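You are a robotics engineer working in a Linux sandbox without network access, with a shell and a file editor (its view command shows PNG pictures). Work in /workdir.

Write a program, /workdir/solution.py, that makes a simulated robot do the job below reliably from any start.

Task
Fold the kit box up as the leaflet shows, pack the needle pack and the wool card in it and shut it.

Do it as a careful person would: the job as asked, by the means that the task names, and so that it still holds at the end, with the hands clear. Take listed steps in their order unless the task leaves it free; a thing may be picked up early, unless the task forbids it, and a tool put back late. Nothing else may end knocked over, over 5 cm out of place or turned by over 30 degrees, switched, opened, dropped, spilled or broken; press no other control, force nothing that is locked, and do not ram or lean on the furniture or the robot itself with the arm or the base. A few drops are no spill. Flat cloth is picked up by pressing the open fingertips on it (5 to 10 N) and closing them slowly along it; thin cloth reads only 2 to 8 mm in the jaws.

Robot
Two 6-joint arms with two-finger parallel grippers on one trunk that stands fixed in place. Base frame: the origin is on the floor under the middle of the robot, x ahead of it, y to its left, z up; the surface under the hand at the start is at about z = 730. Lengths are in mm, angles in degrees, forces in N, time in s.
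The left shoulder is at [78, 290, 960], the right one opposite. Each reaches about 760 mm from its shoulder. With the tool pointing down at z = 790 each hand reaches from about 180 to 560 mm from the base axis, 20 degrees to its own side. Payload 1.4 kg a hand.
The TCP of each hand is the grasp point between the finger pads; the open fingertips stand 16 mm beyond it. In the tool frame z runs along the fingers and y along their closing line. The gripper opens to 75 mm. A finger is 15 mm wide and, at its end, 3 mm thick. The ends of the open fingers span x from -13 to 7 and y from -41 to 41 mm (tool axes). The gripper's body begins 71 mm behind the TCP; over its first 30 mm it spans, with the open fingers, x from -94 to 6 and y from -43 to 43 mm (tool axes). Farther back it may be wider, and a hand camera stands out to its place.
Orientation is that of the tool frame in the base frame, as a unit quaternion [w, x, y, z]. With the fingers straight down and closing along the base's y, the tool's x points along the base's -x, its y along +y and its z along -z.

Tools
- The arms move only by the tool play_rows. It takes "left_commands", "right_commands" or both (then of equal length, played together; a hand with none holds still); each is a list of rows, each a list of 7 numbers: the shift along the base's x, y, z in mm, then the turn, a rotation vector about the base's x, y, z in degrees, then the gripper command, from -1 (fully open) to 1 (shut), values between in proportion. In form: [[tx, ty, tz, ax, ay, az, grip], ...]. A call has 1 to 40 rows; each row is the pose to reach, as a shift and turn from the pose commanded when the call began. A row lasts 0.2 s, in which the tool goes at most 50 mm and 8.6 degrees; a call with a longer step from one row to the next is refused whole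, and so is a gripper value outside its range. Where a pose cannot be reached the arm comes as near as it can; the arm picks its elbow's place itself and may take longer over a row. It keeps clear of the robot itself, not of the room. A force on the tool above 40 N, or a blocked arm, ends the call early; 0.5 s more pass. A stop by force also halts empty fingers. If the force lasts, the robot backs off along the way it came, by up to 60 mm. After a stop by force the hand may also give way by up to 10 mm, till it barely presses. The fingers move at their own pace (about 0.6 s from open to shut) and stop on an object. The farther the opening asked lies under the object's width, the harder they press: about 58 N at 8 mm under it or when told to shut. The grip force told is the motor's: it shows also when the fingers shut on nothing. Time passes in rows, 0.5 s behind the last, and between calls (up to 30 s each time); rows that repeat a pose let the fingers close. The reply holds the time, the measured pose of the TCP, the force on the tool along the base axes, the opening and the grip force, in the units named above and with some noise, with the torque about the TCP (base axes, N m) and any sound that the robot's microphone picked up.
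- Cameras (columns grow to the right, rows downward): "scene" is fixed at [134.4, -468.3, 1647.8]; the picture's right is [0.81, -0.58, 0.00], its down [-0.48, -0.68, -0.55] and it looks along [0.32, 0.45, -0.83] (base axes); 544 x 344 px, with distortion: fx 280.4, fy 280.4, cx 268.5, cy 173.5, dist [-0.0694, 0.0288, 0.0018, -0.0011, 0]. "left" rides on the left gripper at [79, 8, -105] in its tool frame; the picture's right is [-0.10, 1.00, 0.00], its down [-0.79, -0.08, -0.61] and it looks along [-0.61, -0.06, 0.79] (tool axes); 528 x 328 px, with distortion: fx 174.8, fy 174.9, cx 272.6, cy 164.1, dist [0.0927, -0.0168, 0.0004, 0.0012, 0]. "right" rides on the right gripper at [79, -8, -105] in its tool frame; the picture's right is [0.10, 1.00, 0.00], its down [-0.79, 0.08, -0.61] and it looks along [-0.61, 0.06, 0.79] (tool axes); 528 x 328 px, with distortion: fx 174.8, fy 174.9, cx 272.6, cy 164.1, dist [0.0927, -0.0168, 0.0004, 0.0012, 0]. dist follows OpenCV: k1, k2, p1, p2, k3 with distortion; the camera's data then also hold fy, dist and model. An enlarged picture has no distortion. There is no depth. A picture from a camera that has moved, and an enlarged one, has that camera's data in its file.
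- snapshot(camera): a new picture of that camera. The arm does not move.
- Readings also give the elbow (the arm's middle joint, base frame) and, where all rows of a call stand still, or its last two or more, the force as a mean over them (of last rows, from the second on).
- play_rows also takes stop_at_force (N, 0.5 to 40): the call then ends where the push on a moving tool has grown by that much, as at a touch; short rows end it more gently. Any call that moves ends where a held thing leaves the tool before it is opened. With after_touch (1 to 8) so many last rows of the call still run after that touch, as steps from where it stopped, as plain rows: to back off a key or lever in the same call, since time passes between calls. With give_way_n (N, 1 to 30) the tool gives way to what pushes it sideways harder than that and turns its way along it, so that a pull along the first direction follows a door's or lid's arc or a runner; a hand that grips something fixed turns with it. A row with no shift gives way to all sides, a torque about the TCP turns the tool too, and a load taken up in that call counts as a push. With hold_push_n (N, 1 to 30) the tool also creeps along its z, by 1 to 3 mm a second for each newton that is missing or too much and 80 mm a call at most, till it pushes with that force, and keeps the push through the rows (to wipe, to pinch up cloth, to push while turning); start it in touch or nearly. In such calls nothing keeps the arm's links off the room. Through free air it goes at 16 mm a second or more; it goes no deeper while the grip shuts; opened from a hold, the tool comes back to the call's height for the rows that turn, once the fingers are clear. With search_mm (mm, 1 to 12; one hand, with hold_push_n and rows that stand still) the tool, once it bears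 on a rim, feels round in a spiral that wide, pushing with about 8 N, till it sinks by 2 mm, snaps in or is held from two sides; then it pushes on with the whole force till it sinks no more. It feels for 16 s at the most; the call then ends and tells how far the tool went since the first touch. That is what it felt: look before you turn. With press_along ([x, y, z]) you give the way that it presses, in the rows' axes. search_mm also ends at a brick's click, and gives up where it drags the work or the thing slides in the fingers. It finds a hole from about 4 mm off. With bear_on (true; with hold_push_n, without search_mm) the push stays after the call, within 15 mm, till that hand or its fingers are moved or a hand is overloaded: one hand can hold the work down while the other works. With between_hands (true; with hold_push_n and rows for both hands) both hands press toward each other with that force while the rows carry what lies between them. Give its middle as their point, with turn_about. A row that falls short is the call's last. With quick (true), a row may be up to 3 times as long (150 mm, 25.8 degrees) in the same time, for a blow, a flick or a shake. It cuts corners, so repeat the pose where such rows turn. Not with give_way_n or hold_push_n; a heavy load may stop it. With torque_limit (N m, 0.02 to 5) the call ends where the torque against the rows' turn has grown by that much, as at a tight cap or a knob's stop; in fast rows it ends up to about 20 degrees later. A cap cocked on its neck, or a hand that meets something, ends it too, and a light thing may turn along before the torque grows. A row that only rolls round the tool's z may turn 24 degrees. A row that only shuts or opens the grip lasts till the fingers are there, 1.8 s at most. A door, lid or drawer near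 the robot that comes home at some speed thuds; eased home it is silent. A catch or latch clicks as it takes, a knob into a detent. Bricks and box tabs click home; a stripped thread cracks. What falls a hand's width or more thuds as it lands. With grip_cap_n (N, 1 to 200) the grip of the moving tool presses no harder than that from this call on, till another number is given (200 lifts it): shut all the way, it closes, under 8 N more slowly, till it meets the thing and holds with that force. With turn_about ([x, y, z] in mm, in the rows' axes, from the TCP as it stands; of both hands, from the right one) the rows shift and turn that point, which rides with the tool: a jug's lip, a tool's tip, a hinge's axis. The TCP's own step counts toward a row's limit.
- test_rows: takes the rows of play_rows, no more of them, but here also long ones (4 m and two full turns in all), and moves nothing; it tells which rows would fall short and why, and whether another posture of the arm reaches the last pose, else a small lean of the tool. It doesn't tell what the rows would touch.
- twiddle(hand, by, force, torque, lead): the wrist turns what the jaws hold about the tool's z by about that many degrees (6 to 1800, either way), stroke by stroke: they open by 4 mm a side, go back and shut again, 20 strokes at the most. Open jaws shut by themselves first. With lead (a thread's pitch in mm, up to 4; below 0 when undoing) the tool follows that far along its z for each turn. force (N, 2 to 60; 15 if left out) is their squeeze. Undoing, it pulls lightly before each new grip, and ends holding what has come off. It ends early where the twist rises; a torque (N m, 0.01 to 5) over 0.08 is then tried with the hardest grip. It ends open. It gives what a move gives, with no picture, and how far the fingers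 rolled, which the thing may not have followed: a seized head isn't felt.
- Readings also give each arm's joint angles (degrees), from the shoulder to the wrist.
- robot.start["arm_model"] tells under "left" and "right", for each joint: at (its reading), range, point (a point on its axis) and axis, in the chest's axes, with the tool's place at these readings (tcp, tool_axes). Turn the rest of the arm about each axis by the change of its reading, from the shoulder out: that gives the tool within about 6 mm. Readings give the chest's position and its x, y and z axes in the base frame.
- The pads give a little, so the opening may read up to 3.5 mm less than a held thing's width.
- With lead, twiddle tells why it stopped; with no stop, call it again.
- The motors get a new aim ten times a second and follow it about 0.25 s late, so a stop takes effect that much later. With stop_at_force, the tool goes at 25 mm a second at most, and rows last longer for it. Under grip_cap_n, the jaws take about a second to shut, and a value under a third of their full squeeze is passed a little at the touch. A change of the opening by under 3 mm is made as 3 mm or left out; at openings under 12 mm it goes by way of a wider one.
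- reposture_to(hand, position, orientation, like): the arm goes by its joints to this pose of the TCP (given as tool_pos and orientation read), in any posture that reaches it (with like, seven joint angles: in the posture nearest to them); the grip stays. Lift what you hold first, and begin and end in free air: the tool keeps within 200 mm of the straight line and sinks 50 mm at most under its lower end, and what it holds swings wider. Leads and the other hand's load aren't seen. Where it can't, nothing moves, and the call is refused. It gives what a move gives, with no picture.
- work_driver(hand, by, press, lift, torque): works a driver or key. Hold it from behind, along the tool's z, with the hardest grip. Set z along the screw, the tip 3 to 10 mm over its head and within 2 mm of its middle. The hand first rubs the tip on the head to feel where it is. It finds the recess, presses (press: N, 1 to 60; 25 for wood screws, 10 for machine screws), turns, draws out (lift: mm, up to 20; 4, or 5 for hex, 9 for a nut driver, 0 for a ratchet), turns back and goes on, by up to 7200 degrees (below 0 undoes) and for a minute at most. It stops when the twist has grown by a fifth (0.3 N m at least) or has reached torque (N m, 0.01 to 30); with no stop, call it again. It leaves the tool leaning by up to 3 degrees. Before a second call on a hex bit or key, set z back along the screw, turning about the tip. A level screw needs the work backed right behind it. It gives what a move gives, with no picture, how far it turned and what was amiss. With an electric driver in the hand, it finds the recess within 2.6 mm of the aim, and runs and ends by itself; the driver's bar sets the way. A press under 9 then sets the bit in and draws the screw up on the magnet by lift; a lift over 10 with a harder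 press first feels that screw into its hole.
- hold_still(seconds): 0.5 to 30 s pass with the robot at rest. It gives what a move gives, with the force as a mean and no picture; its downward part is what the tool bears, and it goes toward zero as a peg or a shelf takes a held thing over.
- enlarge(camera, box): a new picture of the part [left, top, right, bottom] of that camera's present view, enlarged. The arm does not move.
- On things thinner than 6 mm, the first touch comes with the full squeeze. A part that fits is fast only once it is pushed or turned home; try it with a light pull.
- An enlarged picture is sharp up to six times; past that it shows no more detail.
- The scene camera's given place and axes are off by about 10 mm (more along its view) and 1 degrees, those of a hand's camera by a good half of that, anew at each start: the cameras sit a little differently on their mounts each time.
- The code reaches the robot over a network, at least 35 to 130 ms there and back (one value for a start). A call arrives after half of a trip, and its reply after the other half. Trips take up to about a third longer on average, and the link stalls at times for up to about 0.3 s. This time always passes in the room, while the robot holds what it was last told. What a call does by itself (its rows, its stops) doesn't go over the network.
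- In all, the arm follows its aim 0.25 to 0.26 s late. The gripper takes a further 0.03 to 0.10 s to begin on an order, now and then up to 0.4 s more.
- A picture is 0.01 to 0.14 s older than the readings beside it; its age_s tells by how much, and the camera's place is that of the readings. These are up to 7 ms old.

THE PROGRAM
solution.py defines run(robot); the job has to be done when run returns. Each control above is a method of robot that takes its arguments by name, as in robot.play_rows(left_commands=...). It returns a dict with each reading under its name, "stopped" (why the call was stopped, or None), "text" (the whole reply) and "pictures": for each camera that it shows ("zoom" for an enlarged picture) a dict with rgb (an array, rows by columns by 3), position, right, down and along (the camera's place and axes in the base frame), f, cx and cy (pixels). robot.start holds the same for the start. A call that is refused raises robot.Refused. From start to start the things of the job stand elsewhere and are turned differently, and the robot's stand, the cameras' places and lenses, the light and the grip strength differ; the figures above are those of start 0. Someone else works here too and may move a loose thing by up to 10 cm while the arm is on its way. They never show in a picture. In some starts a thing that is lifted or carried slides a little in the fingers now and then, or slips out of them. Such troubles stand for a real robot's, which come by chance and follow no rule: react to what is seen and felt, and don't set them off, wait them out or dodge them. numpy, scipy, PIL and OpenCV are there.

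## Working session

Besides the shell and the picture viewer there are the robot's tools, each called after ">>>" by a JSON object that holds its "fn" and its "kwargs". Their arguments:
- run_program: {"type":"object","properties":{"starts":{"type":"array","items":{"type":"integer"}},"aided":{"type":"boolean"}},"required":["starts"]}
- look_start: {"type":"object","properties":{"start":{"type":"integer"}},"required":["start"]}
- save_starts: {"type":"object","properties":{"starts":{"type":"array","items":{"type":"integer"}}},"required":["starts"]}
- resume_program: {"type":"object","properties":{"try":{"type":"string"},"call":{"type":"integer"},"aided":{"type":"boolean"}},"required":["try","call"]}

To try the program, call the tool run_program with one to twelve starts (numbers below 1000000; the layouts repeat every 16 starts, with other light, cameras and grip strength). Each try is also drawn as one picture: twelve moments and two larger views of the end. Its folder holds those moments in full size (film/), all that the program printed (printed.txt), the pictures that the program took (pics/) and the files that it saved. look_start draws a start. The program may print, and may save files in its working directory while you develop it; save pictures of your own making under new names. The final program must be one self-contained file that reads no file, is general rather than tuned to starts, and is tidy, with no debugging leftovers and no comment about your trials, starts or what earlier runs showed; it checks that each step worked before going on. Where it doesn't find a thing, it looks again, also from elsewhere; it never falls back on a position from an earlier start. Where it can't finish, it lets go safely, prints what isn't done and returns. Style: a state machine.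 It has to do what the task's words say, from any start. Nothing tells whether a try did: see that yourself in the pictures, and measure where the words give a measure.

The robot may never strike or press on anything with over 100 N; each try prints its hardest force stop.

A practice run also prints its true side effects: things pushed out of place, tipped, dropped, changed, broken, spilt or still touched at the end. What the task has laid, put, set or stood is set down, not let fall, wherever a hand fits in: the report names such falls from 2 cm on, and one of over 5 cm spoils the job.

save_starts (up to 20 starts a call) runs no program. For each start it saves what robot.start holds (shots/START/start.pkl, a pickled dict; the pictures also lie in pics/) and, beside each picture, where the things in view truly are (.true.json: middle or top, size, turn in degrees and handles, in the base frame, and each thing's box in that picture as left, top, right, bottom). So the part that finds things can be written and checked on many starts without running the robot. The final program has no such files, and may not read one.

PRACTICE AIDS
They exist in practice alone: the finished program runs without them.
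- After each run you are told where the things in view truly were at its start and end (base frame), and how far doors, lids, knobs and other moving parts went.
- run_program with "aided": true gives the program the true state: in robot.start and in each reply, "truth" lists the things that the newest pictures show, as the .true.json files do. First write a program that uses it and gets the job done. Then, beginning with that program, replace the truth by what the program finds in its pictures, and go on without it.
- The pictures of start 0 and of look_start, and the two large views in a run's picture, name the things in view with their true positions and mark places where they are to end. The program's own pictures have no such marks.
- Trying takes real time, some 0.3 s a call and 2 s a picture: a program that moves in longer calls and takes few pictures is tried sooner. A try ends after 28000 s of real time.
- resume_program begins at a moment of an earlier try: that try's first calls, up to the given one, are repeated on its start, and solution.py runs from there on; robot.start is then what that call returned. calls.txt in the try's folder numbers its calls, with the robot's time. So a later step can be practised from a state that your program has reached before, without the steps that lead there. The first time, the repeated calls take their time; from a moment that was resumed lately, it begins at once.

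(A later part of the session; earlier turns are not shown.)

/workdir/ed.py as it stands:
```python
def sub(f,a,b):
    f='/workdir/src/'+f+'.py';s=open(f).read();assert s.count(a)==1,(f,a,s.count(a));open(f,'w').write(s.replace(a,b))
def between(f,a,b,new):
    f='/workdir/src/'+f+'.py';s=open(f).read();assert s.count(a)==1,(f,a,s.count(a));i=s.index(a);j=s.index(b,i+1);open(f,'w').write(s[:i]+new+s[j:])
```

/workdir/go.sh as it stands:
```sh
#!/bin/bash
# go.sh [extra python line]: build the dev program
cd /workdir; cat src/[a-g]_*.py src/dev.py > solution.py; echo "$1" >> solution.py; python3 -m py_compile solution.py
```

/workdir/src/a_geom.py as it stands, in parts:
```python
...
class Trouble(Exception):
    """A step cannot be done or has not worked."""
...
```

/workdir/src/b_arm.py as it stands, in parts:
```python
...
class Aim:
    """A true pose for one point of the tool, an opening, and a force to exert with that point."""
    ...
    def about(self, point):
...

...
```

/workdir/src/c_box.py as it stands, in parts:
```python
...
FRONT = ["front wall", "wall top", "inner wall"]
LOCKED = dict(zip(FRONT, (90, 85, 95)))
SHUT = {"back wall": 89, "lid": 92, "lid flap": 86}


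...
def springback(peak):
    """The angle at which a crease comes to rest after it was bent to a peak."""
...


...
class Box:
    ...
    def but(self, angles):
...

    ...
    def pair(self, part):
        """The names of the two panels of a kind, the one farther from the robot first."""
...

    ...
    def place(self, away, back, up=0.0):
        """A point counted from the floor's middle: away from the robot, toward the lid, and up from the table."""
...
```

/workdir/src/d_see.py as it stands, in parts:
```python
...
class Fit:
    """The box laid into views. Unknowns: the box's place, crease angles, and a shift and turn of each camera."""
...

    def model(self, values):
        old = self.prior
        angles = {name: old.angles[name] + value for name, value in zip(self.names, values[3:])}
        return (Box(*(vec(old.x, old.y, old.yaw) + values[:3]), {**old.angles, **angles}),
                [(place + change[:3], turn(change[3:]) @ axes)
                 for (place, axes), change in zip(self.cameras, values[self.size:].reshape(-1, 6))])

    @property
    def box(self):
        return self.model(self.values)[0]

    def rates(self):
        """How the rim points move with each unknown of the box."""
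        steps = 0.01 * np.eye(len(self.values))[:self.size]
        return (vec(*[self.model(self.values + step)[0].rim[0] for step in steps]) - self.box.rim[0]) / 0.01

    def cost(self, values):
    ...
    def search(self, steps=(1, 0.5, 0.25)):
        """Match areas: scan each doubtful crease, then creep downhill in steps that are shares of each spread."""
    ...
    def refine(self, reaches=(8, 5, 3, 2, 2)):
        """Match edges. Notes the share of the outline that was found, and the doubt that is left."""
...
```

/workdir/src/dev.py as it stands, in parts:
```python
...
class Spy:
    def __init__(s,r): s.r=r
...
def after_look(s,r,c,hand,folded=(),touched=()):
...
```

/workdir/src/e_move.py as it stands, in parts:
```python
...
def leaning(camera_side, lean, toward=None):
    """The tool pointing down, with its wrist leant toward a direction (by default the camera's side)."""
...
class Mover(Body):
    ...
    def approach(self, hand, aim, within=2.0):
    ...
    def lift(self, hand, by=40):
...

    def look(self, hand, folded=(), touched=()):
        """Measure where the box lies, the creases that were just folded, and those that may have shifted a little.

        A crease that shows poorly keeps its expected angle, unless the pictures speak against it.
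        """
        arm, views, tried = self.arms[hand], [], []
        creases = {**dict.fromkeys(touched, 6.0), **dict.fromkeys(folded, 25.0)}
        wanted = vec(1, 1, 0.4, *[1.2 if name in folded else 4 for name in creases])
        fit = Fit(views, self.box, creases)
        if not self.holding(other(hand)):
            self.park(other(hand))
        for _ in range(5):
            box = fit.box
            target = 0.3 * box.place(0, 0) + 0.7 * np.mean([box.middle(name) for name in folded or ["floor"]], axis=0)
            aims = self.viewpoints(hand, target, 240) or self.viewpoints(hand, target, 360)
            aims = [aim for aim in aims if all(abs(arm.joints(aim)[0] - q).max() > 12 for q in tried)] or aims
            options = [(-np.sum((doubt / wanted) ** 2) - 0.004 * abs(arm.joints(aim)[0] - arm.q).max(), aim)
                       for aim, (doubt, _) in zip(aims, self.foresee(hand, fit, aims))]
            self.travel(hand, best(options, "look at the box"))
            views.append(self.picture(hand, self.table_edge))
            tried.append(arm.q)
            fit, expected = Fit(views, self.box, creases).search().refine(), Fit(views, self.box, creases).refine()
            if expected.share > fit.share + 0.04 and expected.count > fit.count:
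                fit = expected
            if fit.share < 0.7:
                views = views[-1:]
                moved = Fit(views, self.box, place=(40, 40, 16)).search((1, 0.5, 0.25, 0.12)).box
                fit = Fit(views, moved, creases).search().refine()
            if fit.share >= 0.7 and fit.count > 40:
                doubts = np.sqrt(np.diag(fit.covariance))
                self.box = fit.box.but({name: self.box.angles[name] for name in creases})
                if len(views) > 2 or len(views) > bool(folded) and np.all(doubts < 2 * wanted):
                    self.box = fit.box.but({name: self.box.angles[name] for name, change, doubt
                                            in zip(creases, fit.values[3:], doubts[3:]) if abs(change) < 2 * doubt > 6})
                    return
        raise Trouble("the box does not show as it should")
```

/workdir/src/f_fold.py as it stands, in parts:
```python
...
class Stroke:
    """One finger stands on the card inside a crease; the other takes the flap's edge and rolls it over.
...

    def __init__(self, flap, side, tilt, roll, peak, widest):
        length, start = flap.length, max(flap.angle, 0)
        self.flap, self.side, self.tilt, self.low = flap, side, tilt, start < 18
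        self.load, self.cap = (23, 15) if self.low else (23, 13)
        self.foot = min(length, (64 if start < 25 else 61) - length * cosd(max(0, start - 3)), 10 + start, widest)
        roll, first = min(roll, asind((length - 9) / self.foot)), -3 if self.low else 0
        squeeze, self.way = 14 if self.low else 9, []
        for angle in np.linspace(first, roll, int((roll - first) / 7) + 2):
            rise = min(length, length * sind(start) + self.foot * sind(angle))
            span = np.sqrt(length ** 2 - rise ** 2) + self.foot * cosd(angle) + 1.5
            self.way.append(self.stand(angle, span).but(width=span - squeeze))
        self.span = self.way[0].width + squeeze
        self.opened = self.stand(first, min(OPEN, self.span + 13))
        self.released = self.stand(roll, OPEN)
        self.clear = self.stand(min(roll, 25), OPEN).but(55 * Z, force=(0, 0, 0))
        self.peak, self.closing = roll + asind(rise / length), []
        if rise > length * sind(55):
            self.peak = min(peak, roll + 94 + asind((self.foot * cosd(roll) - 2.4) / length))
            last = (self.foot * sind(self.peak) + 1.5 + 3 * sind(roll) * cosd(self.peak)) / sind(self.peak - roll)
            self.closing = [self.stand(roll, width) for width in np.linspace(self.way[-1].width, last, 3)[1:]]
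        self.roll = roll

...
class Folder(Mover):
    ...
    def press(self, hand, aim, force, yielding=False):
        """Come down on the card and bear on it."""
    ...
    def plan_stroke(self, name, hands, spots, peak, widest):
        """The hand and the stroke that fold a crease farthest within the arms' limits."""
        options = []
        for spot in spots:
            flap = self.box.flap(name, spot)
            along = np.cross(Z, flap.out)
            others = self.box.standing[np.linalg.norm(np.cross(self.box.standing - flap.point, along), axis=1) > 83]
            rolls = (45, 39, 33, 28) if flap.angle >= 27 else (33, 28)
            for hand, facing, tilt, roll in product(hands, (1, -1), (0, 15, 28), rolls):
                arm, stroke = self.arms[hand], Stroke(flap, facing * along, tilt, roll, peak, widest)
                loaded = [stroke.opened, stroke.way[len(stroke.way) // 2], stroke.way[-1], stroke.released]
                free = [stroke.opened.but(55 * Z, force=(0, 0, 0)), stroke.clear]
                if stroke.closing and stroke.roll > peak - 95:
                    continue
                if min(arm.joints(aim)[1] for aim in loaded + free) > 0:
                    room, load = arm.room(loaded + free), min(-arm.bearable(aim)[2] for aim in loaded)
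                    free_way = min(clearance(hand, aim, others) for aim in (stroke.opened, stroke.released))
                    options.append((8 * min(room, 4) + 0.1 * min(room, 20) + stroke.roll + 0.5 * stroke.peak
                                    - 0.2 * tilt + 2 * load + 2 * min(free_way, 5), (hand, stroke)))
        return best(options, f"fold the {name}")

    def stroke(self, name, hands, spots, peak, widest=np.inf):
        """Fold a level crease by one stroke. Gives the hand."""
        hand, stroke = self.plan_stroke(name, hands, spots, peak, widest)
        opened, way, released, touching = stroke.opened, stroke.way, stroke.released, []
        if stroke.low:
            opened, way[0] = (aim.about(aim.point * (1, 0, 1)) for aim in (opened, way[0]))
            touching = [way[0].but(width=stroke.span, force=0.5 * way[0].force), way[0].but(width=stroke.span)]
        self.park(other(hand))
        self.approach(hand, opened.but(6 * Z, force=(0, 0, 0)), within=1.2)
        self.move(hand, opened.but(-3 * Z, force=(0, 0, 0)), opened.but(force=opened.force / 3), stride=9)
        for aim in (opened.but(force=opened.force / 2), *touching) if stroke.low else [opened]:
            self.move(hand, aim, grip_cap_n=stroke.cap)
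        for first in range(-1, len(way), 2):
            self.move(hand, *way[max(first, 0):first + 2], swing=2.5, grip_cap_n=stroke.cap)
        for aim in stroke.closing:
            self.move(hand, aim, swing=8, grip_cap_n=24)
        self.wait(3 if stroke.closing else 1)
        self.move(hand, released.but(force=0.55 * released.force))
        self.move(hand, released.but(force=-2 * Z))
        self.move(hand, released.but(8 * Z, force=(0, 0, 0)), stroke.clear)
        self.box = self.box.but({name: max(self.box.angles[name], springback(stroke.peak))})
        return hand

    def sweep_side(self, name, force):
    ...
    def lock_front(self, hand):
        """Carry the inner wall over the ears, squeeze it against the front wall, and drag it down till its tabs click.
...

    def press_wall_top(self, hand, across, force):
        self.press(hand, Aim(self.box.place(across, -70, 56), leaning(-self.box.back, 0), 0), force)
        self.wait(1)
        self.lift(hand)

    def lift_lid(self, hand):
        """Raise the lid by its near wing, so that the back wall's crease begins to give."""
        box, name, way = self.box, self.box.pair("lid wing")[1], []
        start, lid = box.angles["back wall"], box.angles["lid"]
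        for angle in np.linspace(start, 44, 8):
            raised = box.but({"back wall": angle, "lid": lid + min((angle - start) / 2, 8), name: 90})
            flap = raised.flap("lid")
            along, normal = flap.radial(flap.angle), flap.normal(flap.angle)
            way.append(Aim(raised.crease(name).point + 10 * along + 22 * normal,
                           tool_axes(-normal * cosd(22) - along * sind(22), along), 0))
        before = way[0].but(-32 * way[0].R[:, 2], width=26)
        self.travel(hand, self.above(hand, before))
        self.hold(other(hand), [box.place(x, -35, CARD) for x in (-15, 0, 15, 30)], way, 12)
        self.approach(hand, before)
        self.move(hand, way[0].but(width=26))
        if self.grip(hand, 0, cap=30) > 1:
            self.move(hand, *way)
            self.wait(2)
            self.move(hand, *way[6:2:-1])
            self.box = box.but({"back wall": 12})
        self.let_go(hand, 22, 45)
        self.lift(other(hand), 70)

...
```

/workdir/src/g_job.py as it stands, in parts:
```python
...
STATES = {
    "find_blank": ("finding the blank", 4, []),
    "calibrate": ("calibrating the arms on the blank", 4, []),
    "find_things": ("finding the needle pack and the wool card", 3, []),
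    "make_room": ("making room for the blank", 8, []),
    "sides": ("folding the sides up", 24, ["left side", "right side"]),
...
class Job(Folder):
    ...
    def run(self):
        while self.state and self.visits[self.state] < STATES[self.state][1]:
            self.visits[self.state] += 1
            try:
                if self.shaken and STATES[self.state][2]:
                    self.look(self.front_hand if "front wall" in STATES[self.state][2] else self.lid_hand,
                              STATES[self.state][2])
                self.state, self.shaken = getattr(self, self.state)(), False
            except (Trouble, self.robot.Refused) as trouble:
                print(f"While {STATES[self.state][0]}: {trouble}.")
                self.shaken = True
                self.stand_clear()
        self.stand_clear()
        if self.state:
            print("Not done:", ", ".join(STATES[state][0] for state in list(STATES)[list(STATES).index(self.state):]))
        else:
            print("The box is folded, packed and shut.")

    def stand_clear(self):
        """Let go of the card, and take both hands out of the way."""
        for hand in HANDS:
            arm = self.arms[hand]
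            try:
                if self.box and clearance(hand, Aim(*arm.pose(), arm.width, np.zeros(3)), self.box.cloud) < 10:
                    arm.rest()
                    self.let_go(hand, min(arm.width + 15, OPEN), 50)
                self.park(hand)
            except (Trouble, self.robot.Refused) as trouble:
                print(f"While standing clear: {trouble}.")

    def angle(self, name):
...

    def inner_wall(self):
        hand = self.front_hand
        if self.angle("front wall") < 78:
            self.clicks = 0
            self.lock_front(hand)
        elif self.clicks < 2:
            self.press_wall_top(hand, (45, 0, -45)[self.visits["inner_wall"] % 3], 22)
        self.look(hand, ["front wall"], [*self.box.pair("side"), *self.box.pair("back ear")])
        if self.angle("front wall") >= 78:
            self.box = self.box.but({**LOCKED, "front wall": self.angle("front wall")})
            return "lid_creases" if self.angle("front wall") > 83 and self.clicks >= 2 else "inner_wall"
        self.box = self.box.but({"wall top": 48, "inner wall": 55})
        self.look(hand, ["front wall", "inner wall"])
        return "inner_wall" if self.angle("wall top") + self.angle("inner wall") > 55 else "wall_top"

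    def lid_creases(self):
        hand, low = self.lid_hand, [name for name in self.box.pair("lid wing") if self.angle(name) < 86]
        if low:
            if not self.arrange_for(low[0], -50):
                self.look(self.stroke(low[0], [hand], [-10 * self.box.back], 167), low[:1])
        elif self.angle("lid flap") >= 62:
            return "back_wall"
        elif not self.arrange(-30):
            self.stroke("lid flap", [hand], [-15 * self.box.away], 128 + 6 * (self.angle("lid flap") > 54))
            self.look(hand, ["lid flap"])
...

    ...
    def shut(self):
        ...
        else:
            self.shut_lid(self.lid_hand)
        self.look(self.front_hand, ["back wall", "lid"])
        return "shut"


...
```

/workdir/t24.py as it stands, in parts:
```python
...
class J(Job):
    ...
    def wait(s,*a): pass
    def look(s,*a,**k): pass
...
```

```bash
cd /workdir; for s in 17 20 22 23 24 27 28 29 30; do grep -B14 -E "NOTE.*stroke" runs/085_start$s/calls_log.txt | grep -E "^  stroke|NOTE.*stroke" | cut -c1-90 | paste - - 2>/dev/null | sed "s/^/$s/" | cut -c1-170; done; grep -h -B2 -A1 -E "NOTE.*stroke.*(block|limit)" runs/085_start{17,20,22,23,30}/calls_log.txt | sed -E 's/ [a-z_\/]*:/ /' | cut -c1-130 | head -44
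```

```text
17  stroke ls l cam+1 tilt28 roll45 d16 peak91 N23 room16	  NOTE sides/stroke:1321 row 6 (left hand): the held thing left the tool; the comman
17  stroke rlw l cam+1 tilt0 roll45 d22 peak156 N23 room37	  NOTE lid_creases/stroke:1321 row 6 (left hand): the arm was blocked (hand on something o
20  stroke ls l cam+1 tilt0 roll33 d10 peak39 N23 room12	  NOTE sides/stroke:1321 row 6 (left hand): the force on the tool passed its limit at 40 N
20  stroke rlw l cam+1 tilt0 roll33 d21 peak61 N23 room40	  NOTE lid_creases/stroke:1321 row 6 (left hand): the arm was blocked (hand on something o
22  stroke rs l cam+1 tilt0 roll33 d10 peak39 N21 room30	  NOTE sides/stroke:1321 row 6 (left hand): the arm was blocked (hand on something o
22  stroke rs l cam+1 tilt0 roll45 d16 peak92 N19 room35	  NOTE sides/stroke:1321 row 6 (left hand): the held thing left the tool; the comman
22  NOTE sides/stroke:1321 row 3 (left hand): the arm was blocked (hand on something o	  stroke ls l cam+1 tilt15 roll45 d16 peak93 N23 room8
22  NOTE sides/stroke:1321 row 6 (left hand): the held thing left the tool; the comman	  stroke rlw l cam+1 tilt0 roll45 d22 peak156 N23 room36
22  NOTE lid_creases/stroke:1323 row 1 (left hand): the held thing left the tool; the comman	
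23  stroke ls r cam-1 tilt0 roll33 d13 peak47 N23 room13	  NOTE sides/stroke:1321 row 6 (right hand): the force on the tool passed its limit at 40 
23  stroke rlw l cam+1 tilt0 roll45 d21 peak98 N23 room40	  NOTE lid_creases/stroke:1321 row 3 (left hand): the held thing left the tool; the comman
23  stroke rlw l cam+1 tilt0 roll45 d27 peak162 N22 room39	  NOTE lid_creases/stroke:1323 row 1 (left hand): the arm was blocked (hand on something o
24  stroke ls l cam+1 tilt0 roll33 d13 peak50 N13 room13	  NOTE sides/stroke:1321 row 5 (left hand): the force on the tool passed its limit at 40 N
24  NOTE sides/stroke:1321 row 6 (left hand): the arm was blocked (hand on something o	  stroke llw r cam+1 tilt0 roll33 d22 peak67 N23 room32
24  NOTE lid_creases/stroke:1321 row 6 (right hand): the arm was blocked (hand on something 	  stroke llw r cam+1 tilt0 roll45 d22 peak156 N21 room38
24  NOTE lid_creases/stroke:1321 row 3 (right hand): the arm was blocked (hand on something 	  stroke llw r cam+1 tilt0 roll45 d26 peak161 N20 room37
24  NOTE lid_creases/stroke:1321 row 3 (right hand): the held thing left the tool; the comma	
27  stroke rs r cam-1 tilt0 roll45 d15 peak88 N20 room36	  NOTE sides/stroke:1321 row 3 (right hand): the arm was blocked (hand on something 
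27  stroke ls r cam-1 tilt28 roll45 d17 peak96 N23 room8	  NOTE sides/stroke:1321 row 6 (right hand): the held thing left the tool; the comma
27  stroke rlw l cam+1 tilt0 roll33 d23 peak77 N22 room44	  NOTE lid_creases/stroke:1321 row 3 (left hand): the arm was blocked (hand on something o
27  stroke rlw l cam+1 tilt0 roll45 d22 peak157 N19 room35	  NOTE lid_creases/stroke:1321 row 6 (left hand): the arm was blocked; the commanded pose 
27  stroke rlw l cam+1 tilt0 roll45 d24 peak158 N17 room39	  NOTE lid_creases/stroke:1323 row 1 (left hand): the arm was blocked (hand on something o
27  stroke llw l cam+1 tilt15 roll45 d44 peak167 N23 room4	  NOTE lid_creases/stroke:1325 row 2 (left hand): the force on the tool passed its limit a
28  stroke rs r cam-1 tilt0 roll45 d15 peak89 N23 room35	  NOTE sides/stroke:1321 row 3 (right hand): the held thing left the tool; the comma
28  stroke rlw l cam+1 tilt0 roll45 d21 peak99 N23 room33	  NOTE lid_creases/stroke:1321 row 2 (left hand): the force on the tool passed its limit a
28  stroke rlw l cam+1 tilt0 roll45 d25 peak160 N21 room39	  NOTE lid_creases/stroke:1323 row 1 (left hand): the arm was blocked (hand on something o
29  stroke ls l cam+1 tilt0 roll33 d10 peak39 N23 room18	  NOTE sides/stroke:1321 row 1 (left hand): the force on the tool passed its limit at 40 N
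30  stroke rs r cam-1 tilt0 roll45 d16 peak91 N18 room38	  NOTE sides/stroke:1321 row 6 (right hand): the arm was blocked (hand on something 
30  stroke ls r cam-1 tilt28 roll39 d16 peak86 N23 room8	  NOTE sides/stroke:1321 row 6 (right hand): the held thing left the tool; the comma
30  stroke rlw l cam+1 tilt0 roll33 d21 peak64 N21 room36	  NOTE lid_creases/stroke:1321 row 6 (left hand): the arm was blocked (hand on something o
30  stroke llw l cam+1 tilt28 roll39 d22 peak93 N23 room6	  NOTE lid_creases/stroke:1321 row 6 (left hand): the held thing left the tool; the comman
   #754 1321 l[ 60.2 199.4   1.3] m[-0.1  3.6  2.3] w50 F24 L73 | [384, -46] 4.0 t0 rlw=49 wt=82
   #755 1321 l[ 60.  200.6  -0.6] m[0.2 2.4 4.9] w44 F23 L97 | [384, -46] 4.0 t0 rlw=67 wt=82
  NOTE 1321 row 6 (left hand): the arm was blocked (hand on something o
   #756 1321 l[ 74.8 198.3   4.1] m[-14.7   4.7   0.8] w36 F2 L134 | [383, -48] 5.0 t0 rlw=63 wt=82
--
   #277 1321 l[-114.2   24.4   -4.8] m[6.5 0.6 6.2] w60 F24 L59 | [403, 14] 3.0 t0 rs=90
   #278 1321 l[-83.   24.1  -3.7] m[6.5 0.9 7.1] w59 F22 L57 | [403, 14] 3.0 t0 ls=15 rs=90
  NOTE 1321 row 6 (left hand): the force on the tool passed its limit at 40 N (the readings are from after the stop); the commande
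   #279 1321 l[-86.   26.6   0.5] m[ 9.5 -1.6  3.6] w50 F2 L58 | [405, 15] 3.0 t0 ls=9 rs=90
--
   #706 1321 l[ 61.1 202.2  -4.4] m[-0.1  0.8  7.9] w56 F22 L82 | [393, -22] 3.0 t0 rlw=28 wt=82
   #707 1321 l[ 60.2 201.5  -6.1] m[ 0.8  1.5 10.2] w49 F19 L107 | [393, -22] 3.0 t0 rlw=42 wt=82
  NOTE 1321 row 6 (left hand): the arm was blocked (hand on something o
   #708 1321 l[ 73.4 200.4   1.7] m[-12.4   2.6   3. ] w44 F2 L141 | [391, -22] 3.0 t0 rlw=23 wt=82
--
   #79 1321 l[76.3 -1.2 -1.4] m[0.2 1.2 4.9] w54 F24 L88 | [377, 128] -3.0 t0 rs=13
   #80 1321 l[74.3 -0.8 -2.9] m[2.2 0.8 7. ] w53 F24 L109 | [377, 128] -3.0 t0 rs=26
  NOTE 1321 row 6 (left hand): the arm was blocked (hand on something o
   #81 1321 l[86.5 -1.7  2.6] m[-10.    1.7   2.1] w46 F1 L134 | [375, 128] -3.0 t0 rs=12
--
  NOTE 1321 row 6 (left hand): the held thing left the tool; the comman
   #156 1321 l[81.8 -6.7  5. ] m[-11.1   6.7  -0.1] w42 F1 L128 | [373, 112] 1.0 t0 rs=65
  NOTE 1321 row 3 (left hand): the arm was blocked (hand on something o
   #157 1321 l[82.1 -6.2  4.7] m[-11.4   6.2   0.1] w43 F0 L128 | [373, 112] 1.0 t0 rs=64
--
   #260 1321 r[-77.9 -27.2  -0.8] m[4.5 2.2 4.3] w55 F24 L47 | [420, -109] 2.0 t0 ls=21 rs=88
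   #261 1321 r[-77.5 -27.2  -1.4] m[4.1 2.2 5.5] w54 F25 L51 | [420, -109] 2.0 t0 ls=36 rs=88
  NOTE 1321 row 6 (right hand): the force on the tool passed its limit at 40 N (the readings are from after the stop); the command
   #262 1321 r[-85.1 -29.6   2.9] m[11.7  4.6  1.8] w47 F1 L84 | [423, -109] 2.0 t0 ls=18 rs=88
--
   #766 1321 l[ 45.1 206.3  -4.5] m[ 9.7 -3.3  9.4] w12 F21 L128 | [395, -50] 5.0 t0 rlw=154 wt=81
   #767 1321 l[ 46.  206.4  -4.7] m[ 8.8 -3.4  9.8] w11 F21 L128 | [395, -50] 5.0 t0 rlw=156 wt=81
  NOTE 1323 row 1 (left hand): the arm was blocked (hand on something o
   #768 1323 l[ 61.7 203.8  10.3] m[-6.9 -0.8 -5.2] w9 F2 L148 | [395, -50] 5.0 t0 rlw=137 wt=81
--
   #180 1321 r[63.9 -0.4 -3.6] m[6.9 0.4 7.3] w55 F23 L89 | [378, -116] -2.0 t0 rs=50
   #181 1321 r[63.4 -0.4 -5. ] m[7.3 0.4 9.3] w47 F21 L112 | [377, -116] -2.0 t0 rs=66
  NOTE 1321 row 6 (right hand): the arm was blocked (hand on something 
   #182 1321 r[77.3  2.4  4.6] m[-6.6 -2.4  0.3] w41 F2 L125 | [373, -115] -2.0 t0 rs=66
--
   #679 1321 l[ 60.2 202.   -3.3] m[0.5 1.  6.8] w52 F23 L80 | [407, -10] 3.0 t0 rlw=30 wt=83
   #680 1321 l[ 59.5 202.5  -5. ] m[1.3 0.5 9. ] w49 F23 L106 | [407, -10] 3.0 t0 rlw=46 wt=83
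  NOTE 1321 row 6 (left hand): the arm was blocked (hand on something o
   #681 1321 l[ 73.2 201.5   1.3] m[-12.5   1.5   3.4] w42 F2 L132 | [407, -10] 3.0 t0 rlw=25 wt=83
```

```bash
cd /workdir; cat > /tmp/e.py <<'EOF'
from ed import *
between('g_job','    def inner_wall(self):','    def lid_creases','''    def inner_wall(self):
        hand = self.front_hand
        if self.angle("front wall") < 78:
            self.clicks = 0
            self.lock_front(hand)
            self.look(hand, ["front wall"])
        if self.angle("front wall") >= 78:
            self.press_wall_top(hand, (45, 0, -45)[self.visits["inner_wall"] % 3])
            self.look(hand, ["front wall"], [*self.box.pair("side"), *self.box.pair("back ear")])
        if self.angle("front wall") >= 78:
            return "lid_creases" if self.angle("front wall") > 83 and self.clicks >= 2 else "inner_wall"
        self.box = self.box.but({"wall top": 48, "inner wall": 55})
        self.look(hand, ["front wall", "inner wall"])
        return "inner_wall" if self.angle("wall top") + self.angle("inner wall") > 55 else "wall_top"

''')
between('f_fold','    def press_wall_top','    def lift_lid','''    def press_wall_top(self, hand, across):
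        """Push the tabs of the inner wall home in their slots."""
        self.box = self.box.but(LOCKED)
        self.press(hand, Aim(self.box.place(across, -70, 56), leaning(-self.box.back, 0), 0), 27)
        self.wait(1)
        self.lift(hand)

''')
sub('c_box','LOCKED = dict(zip(FRONT, (90, 85, 95)))','LOCKED = dict.fromkeys(FRONT, 90)')
sub('c_box','''SHUT = {"back wall": 89, "lid": 92, "lid flap": 86}
''','''SHUT = {"back wall": 88, "lid": 93}
GAPING = {"back wall": 45, "lid": 40}
''')
sub('e_move','def look(self, hand, folded=(), touched=()):','def look(self, hand, folded=(), touched=(), guesses=()):')
sub('e_move','''        A crease that shows poorly keeps its expected angle, unless the pictures speak against it.
''','''        Guesses are other sets of angles that may have come about. A crease that shows poorly keeps its expected
        angle, unless the pictures speak against it.
''')
between('e_move','            fit, expected = Fit(','        raise Trouble("the box does not show','''            fit = Fit(views, self.box, creases).search().refine()
            for rival in (Fit(views, self.box, creases),
                          *[Fit(views, self.box.but(guess), creases).search() for guess in guesses]):
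                if rival.refine().share > fit.share + 0.04 and rival.count > 0.9 * fit.count:
                    fit = rival
            if fit.share < 0.7:
                views = views[-1:]
                moved = Fit(views, self.box, place=(40, 40, 16)).search((1, 0.5, 0.25, 0.12)).box
                fit = Fit(views, moved, creases).search().refine()
            if fit.share >= 0.7 and fit.count > 40:
                doubts, expected = np.sqrt(np.diag(fit.covariance)), fit.prior.angles
                self.box = fit.box.but(expected)
                if len(views) > 2 or len(views) > bool(folded) and np.all(doubts < 2 * wanted):
                    self.box = fit.box.but({name: expected[name] for name, change, doubt
                                            in zip(creases, fit.values[3:], doubts[3:]) if abs(change) < 2 * doubt > 6})
                    return
''')
EOF
python3 /tmp/e.py; grep -n "SHUT" src/*.py; grep -n "after_look" src/dev.py | head -1
```

```text
src/c_box.py:42:SHUT = {"back wall": 88, "lid": 93}
src/f_fold.py:458:        self.box = box.but(SHUT)
src/f_fold.py:465:        self.box = self.box.but(SHUT)
50:def after_look(s,r,c,hand,folded=(),touched=()):
```

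```bash
cd /workdir; cat > /tmp/e.py <<'EOF'
from ed import *
sub('c_box','''SHUT = {"back wall": 88, "lid": 93}
GAPING = {"back wall": 45, "lid": 40}
''','''SHUT = {"back wall": 88, "lid": 93, "lid flap": 86}
GAPING = {"back wall": 45, "lid": 40, "lid flap": 74}
''')
sub('g_job','''                if self.shaken and STATES[self.state][2]:
                    self.look(self.front_hand if "front wall" in STATES[self.state][2] else self.lid_hand,
                              STATES[self.state][2])
''','''                if self.shaken:
                    self.look_again()
''')
sub('g_job','''    def stand_clear(self):''','''    def look_again(self):
        """Measure the creases that the present state works on."""
        creases = STATES[self.state][2]
        if self.state == "shut":
            self.look(self.front_hand, creases, guesses=(SHUT, GAPING))
        elif creases:
            self.look(self.front_hand if "front wall" in creases else self.lid_hand, creases)

    def stand_clear(self):''')
sub('g_job','''        self.look(self.front_hand, ["back wall", "lid"])
        return "shut"''','''        self.look_again()
        return "shut"''')
sub('dev','def after_look(s,r,c,hand,folded=(),touched=()):','def after_look(s,r,c,hand,folded=(),touched=(),guesses=()):')
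sub('f_fold','''    def __init__(self, flap, side, tilt, roll, peak, widest):''','''    def __init__(self, flap, side, tilt, roll, peak, widest, load):''')
sub('f_fold','''        self.load, self.cap = (23, 15) if self.low else (23, 13)''','''        self.load, self.cap = load, 15 if self.low else 13''')
sub('f_fold','''Stroke(flap, facing * along, tilt, roll, peak, widest)''','''Stroke(flap, facing * along, tilt, roll, peak, widest, press)''')
sub('f_fold','''        """The hand and the stroke that fold a crease farthest within the arms' limits."""
        options = []
''','''        """The hand and the stroke that fold a crease farthest within the arms' limits; lighter after a stopped one."""
        options, press = [], 23 - 2.5 * (self.stopped_strokes % 3)
''')
sub('f_fold','''        self.approach(hand, opened.but(6 * Z, force=(0, 0, 0)), within=1.2)
''','''        self.approach(hand, opened.but(6 * Z, force=(0, 0, 0)), within=1.2)
        self.stopped_strokes += 1
''')
sub('f_fold','''        self.box = self.box.but({name: max(self.box.angles[name], springback(stroke.peak))})
''','''        self.box = self.box.but({name: max(self.box.angles[name], springback(stroke.peak))})
        self.stopped_strokes = 0
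''')
sub('f_fold','''    @property
    def lid_hand(self):''','''    stopped_strokes = 0   # in a row

    @property
    def lid_hand(self):''')
EOF
python3 /tmp/e.py; grep -n "Stroke(" src/*.py; cat mk.sh; grep -c "left the tool" runs/085*/log.txt; for d in runs/085_start*; do awk '/== pack/{f=1} /== shut/{f=0} f' $d/calls_log.txt | grep -E "NOTE|TROUBLE"; done; grep -h -E "found|shove" runs/085_start{17,20,22}/log.txt
```

```text
src/f_fold.py:181:                arm, stroke = self.arms[hand], Stroke(flap, facing * along, tilt, roll, peak, widest, press)
#!/bin/bash
cd /workdir; ./go.sh; export OMP_NUM_THREADS=1 OPENBLAS_NUM_THREADS=1
echo "$@" | tr ' ' '\n' | xargs -P2 -I{} sh -c 'python3 mock.py {} > /tmp/o{} 2>&1'
for n in "$@"; do echo "--- $n $(tail -n 2 /tmp/o$n | tr '\n' ' ' | cut -c1-150) $(grep 'slide to\|shove' /tmp/mk$n/log.txt | sed 's/.*slide to //;s/array//' | tr -d '\n')"; grep "!!\|TROUBLE" /tmp/mk$n/log.txt | cut -c1-170 | awk '!s[$0]++' | head -${MAXL:-8}; done
runs/085_start17/log.txt:0
runs/085_start20/log.txt:0
runs/085_start22/log.txt:0
runs/085_start23/log.txt:0
runs/085_start24/log.txt:0
runs/085_start25/log.txt:0
runs/085_start26/log.txt:0
runs/085_start27/log.txt:0
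runs/085_start28/log.txt:0
runs/085_start29/log.txt:0
runs/085_start30/log.txt:0
runs/085_start31/log.txt:0
  found wool card [456.6 323.2] 86 [11.6 -6.8 -1.8] calls 4
  found needle pack [ 503.4 -301.9] 33 [ -2.6 -11.9  -1.5] calls 6
  shove wool card ('left', array([40., 60.,  0.]))
  found wool card [493.  383.2] 86 [13.  -6.8 -0.7] calls 2
  found needle pack [ 502.8 -301.5] 32 [ -3.2 -11.5  -1.8] calls 2
  found wool card [492.8 383.1] 86 [12.8 -6.9 -0.9] calls 3
  found wool card [418.2 410.8] 17 [-12.8   9.8   1.3] calls 3
  found needle pack [ 497.  -229.3] 61 [-5.   8.7  0.9] calls 2
  shove needle pack ('right', array([ 20., -20.,   0.]))
  found needle pack [ 513.8 -250.5] 61 [-4.2  7.5  0.8] calls 4
  found needle pack [ 513.3 -250.3] 61 [-4.7  7.7  0.9] calls 2
  found wool card [418.4 410.8] 17 [-12.6   9.8   1.4] calls 3
  found wool card [488.1 499. ] 14 [-1.9  2.   0.4] calls 2
  found needle pack [ 474.3 -208.1] 63 [ 2.3 -2.1  0.5] calls 3
  shove needle pack ('right', array([   0., -100.,    0.]))
  found needle pack [ 476.9 -305.7] 63 [ 4.9 -2.7  0.4] calls 4
  found needle pack [ 476.5 -305.2] 63 [ 4.5 -2.2  0.4] calls 2
  found wool card [487.8 499. ] 14 [-2.2  2.   0.3] calls 2
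```

```bash
cd /workdir; ./go.sh "
def make_room(s):
    for name in SLOTS:
        for rep in range(2):
            patch=s.locate(name,[s.loose[name].place]);hand='left' if patch.place[1]>0 else 'right'
            pick=best([(m,p) for m,_,p in takings(name,patch) if s.arms[hand].room([p,p.but(100*Z)])>4],'x')
            ok=s.take_up(hand,name,pick);log('  take',name,ok,s.arms[hand].width,TRUTH.get(name,{}).get('centre'))
            if ok:
                s.carrying=[vec(0,0,0,1)];up=pick.but(80*Z,width=0);far=s.arms[hand].reachable(up.but(0.6*(s.box.place(0,0)-pick.place)))
                try:
                    for k in range(2): s.move(hand,up,far,stride=40);s.move(hand,up,stride=40);log('   w',s.arms[hand].width)
                    s.move(hand,pick.but(10*Z,width=0),pick.but(width=0),stride=12)
                except Trouble as e: log('  TROUBLE',e,s.last['text'][:300])
                s.carrying=[]
            s.set_free(hand,name)
        s.locate(name,[s.loose[name].place])
    raise Stop
Job.make_room=make_room"
```

```text
(no output)
```

>>> {"fn": "run_program", "kwargs": {"starts": [32,33,34,35,36,37,38,39,40,41,42,43], "aided": true}}

```text
start 32: the program ran to its end; ended at 263 s after 132 calls; force stops 0; side effects: none; picture: runs/087_start32/film.png
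truly, at the start (base frame, mm): kit box middle [518.0, 38.0, 731.0], turned 3.0 degrees; needle pack middle [576.0, -267.0, 740.0], turned -43.0 degrees; kit box inside top [518.0, 39.0, 733.0], turned 3.0 degrees; wool card middle [592.0, 423.0, 739.0], turned 131.0 degrees; kit box left front ear middle [412.0, -70.0, 731.0], turned to -0.0 degrees (shut 90.0, open 0.0); kit box left side middle [406.0, 32.0, 731.0], turned to -0.0 degrees (shut 90.0, open 0.0); kit box left back ear middle [401.0, 134.0, 731.0], turned to 0.0 degrees (shut 90.0, open 0.0); kit box left lid wing middle [406.0, 235.0, 731.0], turned to 0.0 degrees (shut 90.0, open 0.0); kit box wall top middle [525.0, -93.0, 731.0], turned to -0.0 degrees (shut 90.0, open 0.0); kit box front wall middle [523.0, -64.0, 731.0], turned to -0.0 degrees (shut 90.0, open 0.0); kit box inner wall middle [526.0, -122.0, 731.0], turned to -0.0 degrees (shut 90.0, open 0.0); kit box back wall middle [513.0, 140.0, 731.0], turned to -0.0 degrees (shut 90.0, open 0.0); kit box lid middle [508.0, 237.0, 731.0], turned to 0.0 degrees (shut 90.0, open 0.0); kit box lid flap middle [503.0, 329.0, 731.0], turned to 0.0 degrees (shut 90.0, open 0.0); kit box right front ear middle [635.0, -59.0, 731.0], turned to -0.0 degrees (shut 90.0, open 0.0); kit box right side middle [630.0, 43.0, 731.0], turned to -0.0 degrees (shut 90.0, open 0.0)
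truly, at the end (base frame, mm): kit box middle [518.0, 38.0, 731.0], turned 3.0 degrees; needle pack middle [573.0, -273.0, 740.0], turned -43.0 degrees; wool card middle [591.0, 425.0, 739.0], turned 131.0 degrees; kit box lid flap middle [503.0, 329.0, 731.0], turned to 0.0 degrees (shut 90.0, open 0.0); kit box lid middle [508.0, 237.0, 731.0], turned to 0.0 degrees (shut 90.0, open 0.0); kit box right lid wing middle [609.0, 245.0, 731.0], turned to 0.0 degrees (shut 90.0, open 0.0); kit box left lid wing middle [406.0, 235.0, 731.0], turned to 0.0 degrees (shut 90.0, open 0.0); kit box back wall middle [513.0, 140.0, 731.0], turned to -0.0 degrees (shut 90.0, open 0.0); kit box right back ear middle [625.0, 145.0, 731.0], turned to 0.0 degrees (shut 90.0, open 0.0); kit box left back ear middle [401.0, 134.0, 731.0], turned to 0.0 degrees (shut 90.0, open 0.0); kit box right side middle [630.0, 43.0, 731.0], turned to -0.0 degrees (shut 90.0, open 0.0); kit box left side middle [406.0, 32.0, 731.0], turned to -0.0 degrees (shut 90.0, open 0.0); thread reel middle [627.0, -540.0, 751.0], turned -90.0 degrees
truly, parts that move: kit box left front ear turns from 90 (shut) to 0 (open) degrees: -0 at the start, -0 to -0 on the way, -0 at the end; kit box left side turns from 90 (shut) to 0 (open) degrees: -0 at the start, -0 to -0 on the way, -0 at the end; kit box left back ear turns from 90 (shut) to 0 (open) degrees: 0 at the start, 0 to 0 on the way, 0 at the end; kit box left lid wing turns from 90 (shut) to 0 (open) degrees: 0 at the start, 0 to 0 on the way, 0 at the end; kit box wall top turns from 90 (shut) to 0 (open) degrees: -0 at the start, -0 to -0 on the way, -0 at the end; kit box front wall turns from 90 (shut) to 0 (open) degrees: -0 at the start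, -0 to -0 on the way, -0 at the end; kit box inner wall turns from 90 (shut) to 0 (open) degrees: -0 at the start, -0 to -0 on the way, -0 at the end; kit box back wall turns from 90 (shut) to 0 (open) degrees: -0 at the start, -0 to -0 on the way, -0 at the end

start 33: the program ran to its end; ended at 252 s after 118 calls; force stops 0; side effects: none; picture: runs/087_start33/film.png
truly, at the start (base frame, mm): kit box middle [404.0, 8.0, 731.0], turned 32.0 degrees; needle pack middle [506.0, -290.0, 740.0], turned -146.0 degrees; kit box inside top [403.0, 10.0, 733.0], turned 32.0 degrees; wool card middle [445.0, 330.0, 739.0], turned -92.0 degrees; kit box back wall middle [350.0, 95.0, 731.0], turned to 0.0 degrees (shut 90.0, open 0.0); kit box lid middle [299.0, 177.0, 731.0], turned to 0.0 degrees (shut 90.0, open 0.0); kit box left back ear middle [255.0, 35.0, 731.0], turned to 0.0 degrees (shut 90.0, open 0.0); kit box left lid wing middle [211.0, 127.0, 731.0], turned to 0.0 degrees (shut 90.0, open 0.0); kit box right back ear middle [445.0, 154.0, 731.0], turned to 0.0 degrees (shut 90.0, open 0.0); kit box right lid wing middle [383.0, 234.0, 731.0], turned to 0.0 degrees (shut 90.0, open 0.0); kit box left side middle [309.0, -51.0, 731.0], turned to -0.0 degrees (shut 90.0, open 0.0); kit box lid flap middle [250.0, 256.0, 731.0], turned to 0.0 degrees (shut 90.0, open 0.0); kit box right side middle [499.0, 67.0, 731.0], turned to 0.0 degrees (shut 90.0, open 0.0); kit box front wall middle [458.0, -79.0, 731.0], turned to -0.0 degrees (shut 90.0, open 0.0); kit box left front ear middle [363.0, -138.0, 731.0], turned to -0.0 degrees (shut 90.0, open 0.0); kit box wall top middle [473.0, -103.0, 731.0], turned to 0.0 degrees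 (shut 90.0, open 0.0)
truly, at the end (base frame, mm): kit box middle [404.0, 8.0, 731.0], turned 32.0 degrees; needle pack middle [508.0, -291.0, 740.0], turned -147.0 degrees; kit box inside top [403.0, 10.0, 733.0], turned 32.0 degrees; wool card middle [438.0, 334.0, 739.0], turned -93.0 degrees; kit box right lid wing middle [383.0, 234.0, 731.0], turned to 0.0 degrees (shut 90.0, open 0.0); kit box right back ear middle [445.0, 154.0, 731.0], turned to 0.0 degrees (shut 90.0, open 0.0); kit box lid middle [299.0, 177.0, 731.0], turned to 0.0 degrees (shut 90.0, open 0.0); kit box lid flap middle [250.0, 256.0, 731.0], turned to 0.0 degrees (shut 90.0, open 0.0); kit box back wall middle [350.0, 95.0, 731.0], turned to 0.0 degrees (shut 90.0, open 0.0); kit box right side middle [499.0, 67.0, 731.0], turned to 0.0 degrees (shut 90.0, open 0.0); kit box left lid wing middle [211.0, 127.0, 731.0], turned to 0.0 degrees (shut 90.0, open 0.0); kit box left back ear middle [255.0, 35.0, 731.0], turned to 0.0 degrees (shut 90.0, open 0.0); thread reel middle [527.0, -540.0, 751.0], turned -90.0 degrees; kit box left side middle [309.0, -51.0, 731.0], turned to -0.0 degrees (shut 90.0, open 0.0); kit box front wall middle [458.0, -79.0, 731.0], turned to -0.0 degrees (shut 90.0, open 0.0); kit box left front ear middle [363.0, -138.0, 731.0], turned to -0.0 degrees (shut 90.0, open 0.0)
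truly, parts that move: kit box back wall turns from 90 (shut) to 0 (open) degrees: 0 at the start, 0 to 0 on the way, 0 at the end; kit box lid turns from 90 (shut) to 0 (open) degrees: 0 at the start, 0 to 0 on the way, 0 at the end; kit box left back ear turns from 90 (shut) to 0 (open) degrees: 0 at the start, 0 to 0 on the way, 0 at the end; kit box left lid wing turns from 90 (shut) to 0 (open) degrees: 0 at the start, 0 to 0 on the way, 0 at the end; kit box right back ear turns from 90 (shut) to 0 (open) degrees: 0 at the start, 0 to 0 on the way, 0 at the end; kit box right lid wing turns from 90 (shut) to 0 (open) degrees: 0 at the start, 0 to 0 on the way, 0 at the end; kit box left side turns from 90 (shut) to 0 (open) degrees: -0 at the start, -0 to -0 on the way, -0 at the end; kit box lid flap turns from 90 (shut) to 0 (open) degrees: 0 at the start, 0 to 0 on the way, 0 at the end

start 34: the program ran to its end; ended at 285 s after 138 calls; force stops 0; side effects: none; picture: runs/087_start34/film.png
truly, at the start (base frame, mm): kit box middle [402.0, -105.0, 731.0], turned 17.0 degrees; needle pack middle [501.0, -377.0, 740.0], turned -116.0 degrees; kit box inside top [402.0, -104.0, 733.0], turned 17.0 degrees; wool card middle [514.0, 271.0, 739.0], turned -162.0 degrees; kit box lid middle [343.0, 85.0, 731.0], turned to 0.0 degrees (shut 90.0, open 0.0); kit box lid flap middle [315.0, 173.0, 731.0], turned to 0.0 degrees (shut 90.0, open 0.0); kit box left lid wing middle [245.0, 57.0, 731.0], turned to 0.0 degrees (shut 90.0, open 0.0); kit box right lid wing middle [438.0, 118.0, 731.0], turned to 0.0 degrees (shut 90.0, open 0.0); kit box back wall middle [372.0, -8.0, 731.0], turned to -0.0 degrees (shut 90.0, open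 0.0); kit box left back ear middle [265.0, -42.0, 731.0], turned to 0.0 degrees (shut 90.0, open 0.0); kit box right back ear middle [479.0, 25.0, 731.0], turned to 0.0 degrees (shut 90.0, open 0.0); thread reel middle [527.0, -640.0, 751.0], turned -90.0 degrees; kit box left side middle [295.0, -139.0, 731.0], turned to -0.0 degrees (shut 90.0, open 0.0); kit box right side middle [509.0, -72.0, 731.0], turned to -0.0 degrees (shut 90.0, open 0.0); kit box front wall middle [433.0, -203.0, 731.0], turned to -0.0 degrees (shut 90.0, open 0.0); kit box left front ear middle [326.0, -237.0, 731.0], turned to -0.0 degrees (shut 90.0, open 0.0)
truly, at the end (base frame, mm): kit box middle [402.0, -105.0, 731.0], turned 17.0 degrees; needle pack middle [504.0, -379.0, 740.0], turned -115.0 degrees; kit box inside top [402.0, -104.0, 733.0], turned 17.0 degrees; wool card middle [516.0, 271.0, 739.0], turned -162.0 degrees; kit box right lid wing middle [438.0, 118.0, 731.0], turned to 0.0 degrees (shut 90.0, open 0.0); kit box lid flap middle [315.0, 173.0, 731.0], turned to 0.0 degrees (shut 90.0, open 0.0); kit box right back ear middle [479.0, 25.0, 731.0], turned to 0.0 degrees (shut 90.0, open 0.0); kit box lid middle [343.0, 85.0, 731.0], turned to 0.0 degrees (shut 90.0, open 0.0); kit box back wall middle [372.0, -8.0, 731.0], turned to -0.0 degrees (shut 90.0, open 0.0); kit box right side middle [509.0, -72.0, 731.0], turned to -0.0 degrees (shut 90.0, open 0.0); kit box left lid wing middle [245.0, 57.0, 731.0], turned to 0.0 degrees (shut 90.0, open 0.0); kit box left front ear middle [326.0, -237.0, 731.0], turned to -0.0 degrees (shut 90.0, open 0.0); kit box inner wall middle [450.0, -258.0, 731.0], turned to -0.0 degrees (shut 90.0, open 0.0); thread reel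 middle [527.0, -640.0, 751.0], turned -90.0 degrees; kit box left back ear middle [265.0, -42.0, 731.0], turned to 0.0 degrees (shut 90.0, open 0.0); kit box wall top middle [442.0, -230.0, 731.0], turned to -0.0 degrees (shut 90.0, open 0.0)
truly, parts that move: kit box lid turns from 90 (shut) to 0 (open) degrees: 0 at the start, 0 to 0 on the way, 0 at the end; kit box lid flap turns from 90 (shut) to 0 (open) degrees: 0 at the start, 0 to 0 on the way, 0 at the end; kit box left lid wing turns from 90 (shut) to 0 (open) degrees: 0 at the start, 0 to 0 on the way, 0 at the end; kit box right lid wing turns from 90 (shut) to 0 (open) degrees: 0 at the start, 0 to 0 on the way, 0 at the end; kit box back wall turns from 90 (shut) to 0 (open) degrees: -0 at the start, -0 to -0 on the way, -0 at the end; kit box left back ear turns from 90 (shut) to 0 (open) degrees: 0 at the start, 0 to 0 on the way, 0 at the end; kit box right back ear turns from 90 (shut) to 0 (open) degrees: 0 at the start, 0 to 0 on the way, 0 at the end; kit box left side turns from 90 (shut) to 0 (open) degrees: -0 at the start, -0 to -0 on the way, -0 at the end
While finding the needle pack and the wool card: a move fell short.
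While standing clear: a move fell short.

start 35: the program ran to its end; ended at 261 s after 124 calls; force stops 0; side effects: none; picture: runs/087_start35/film.png
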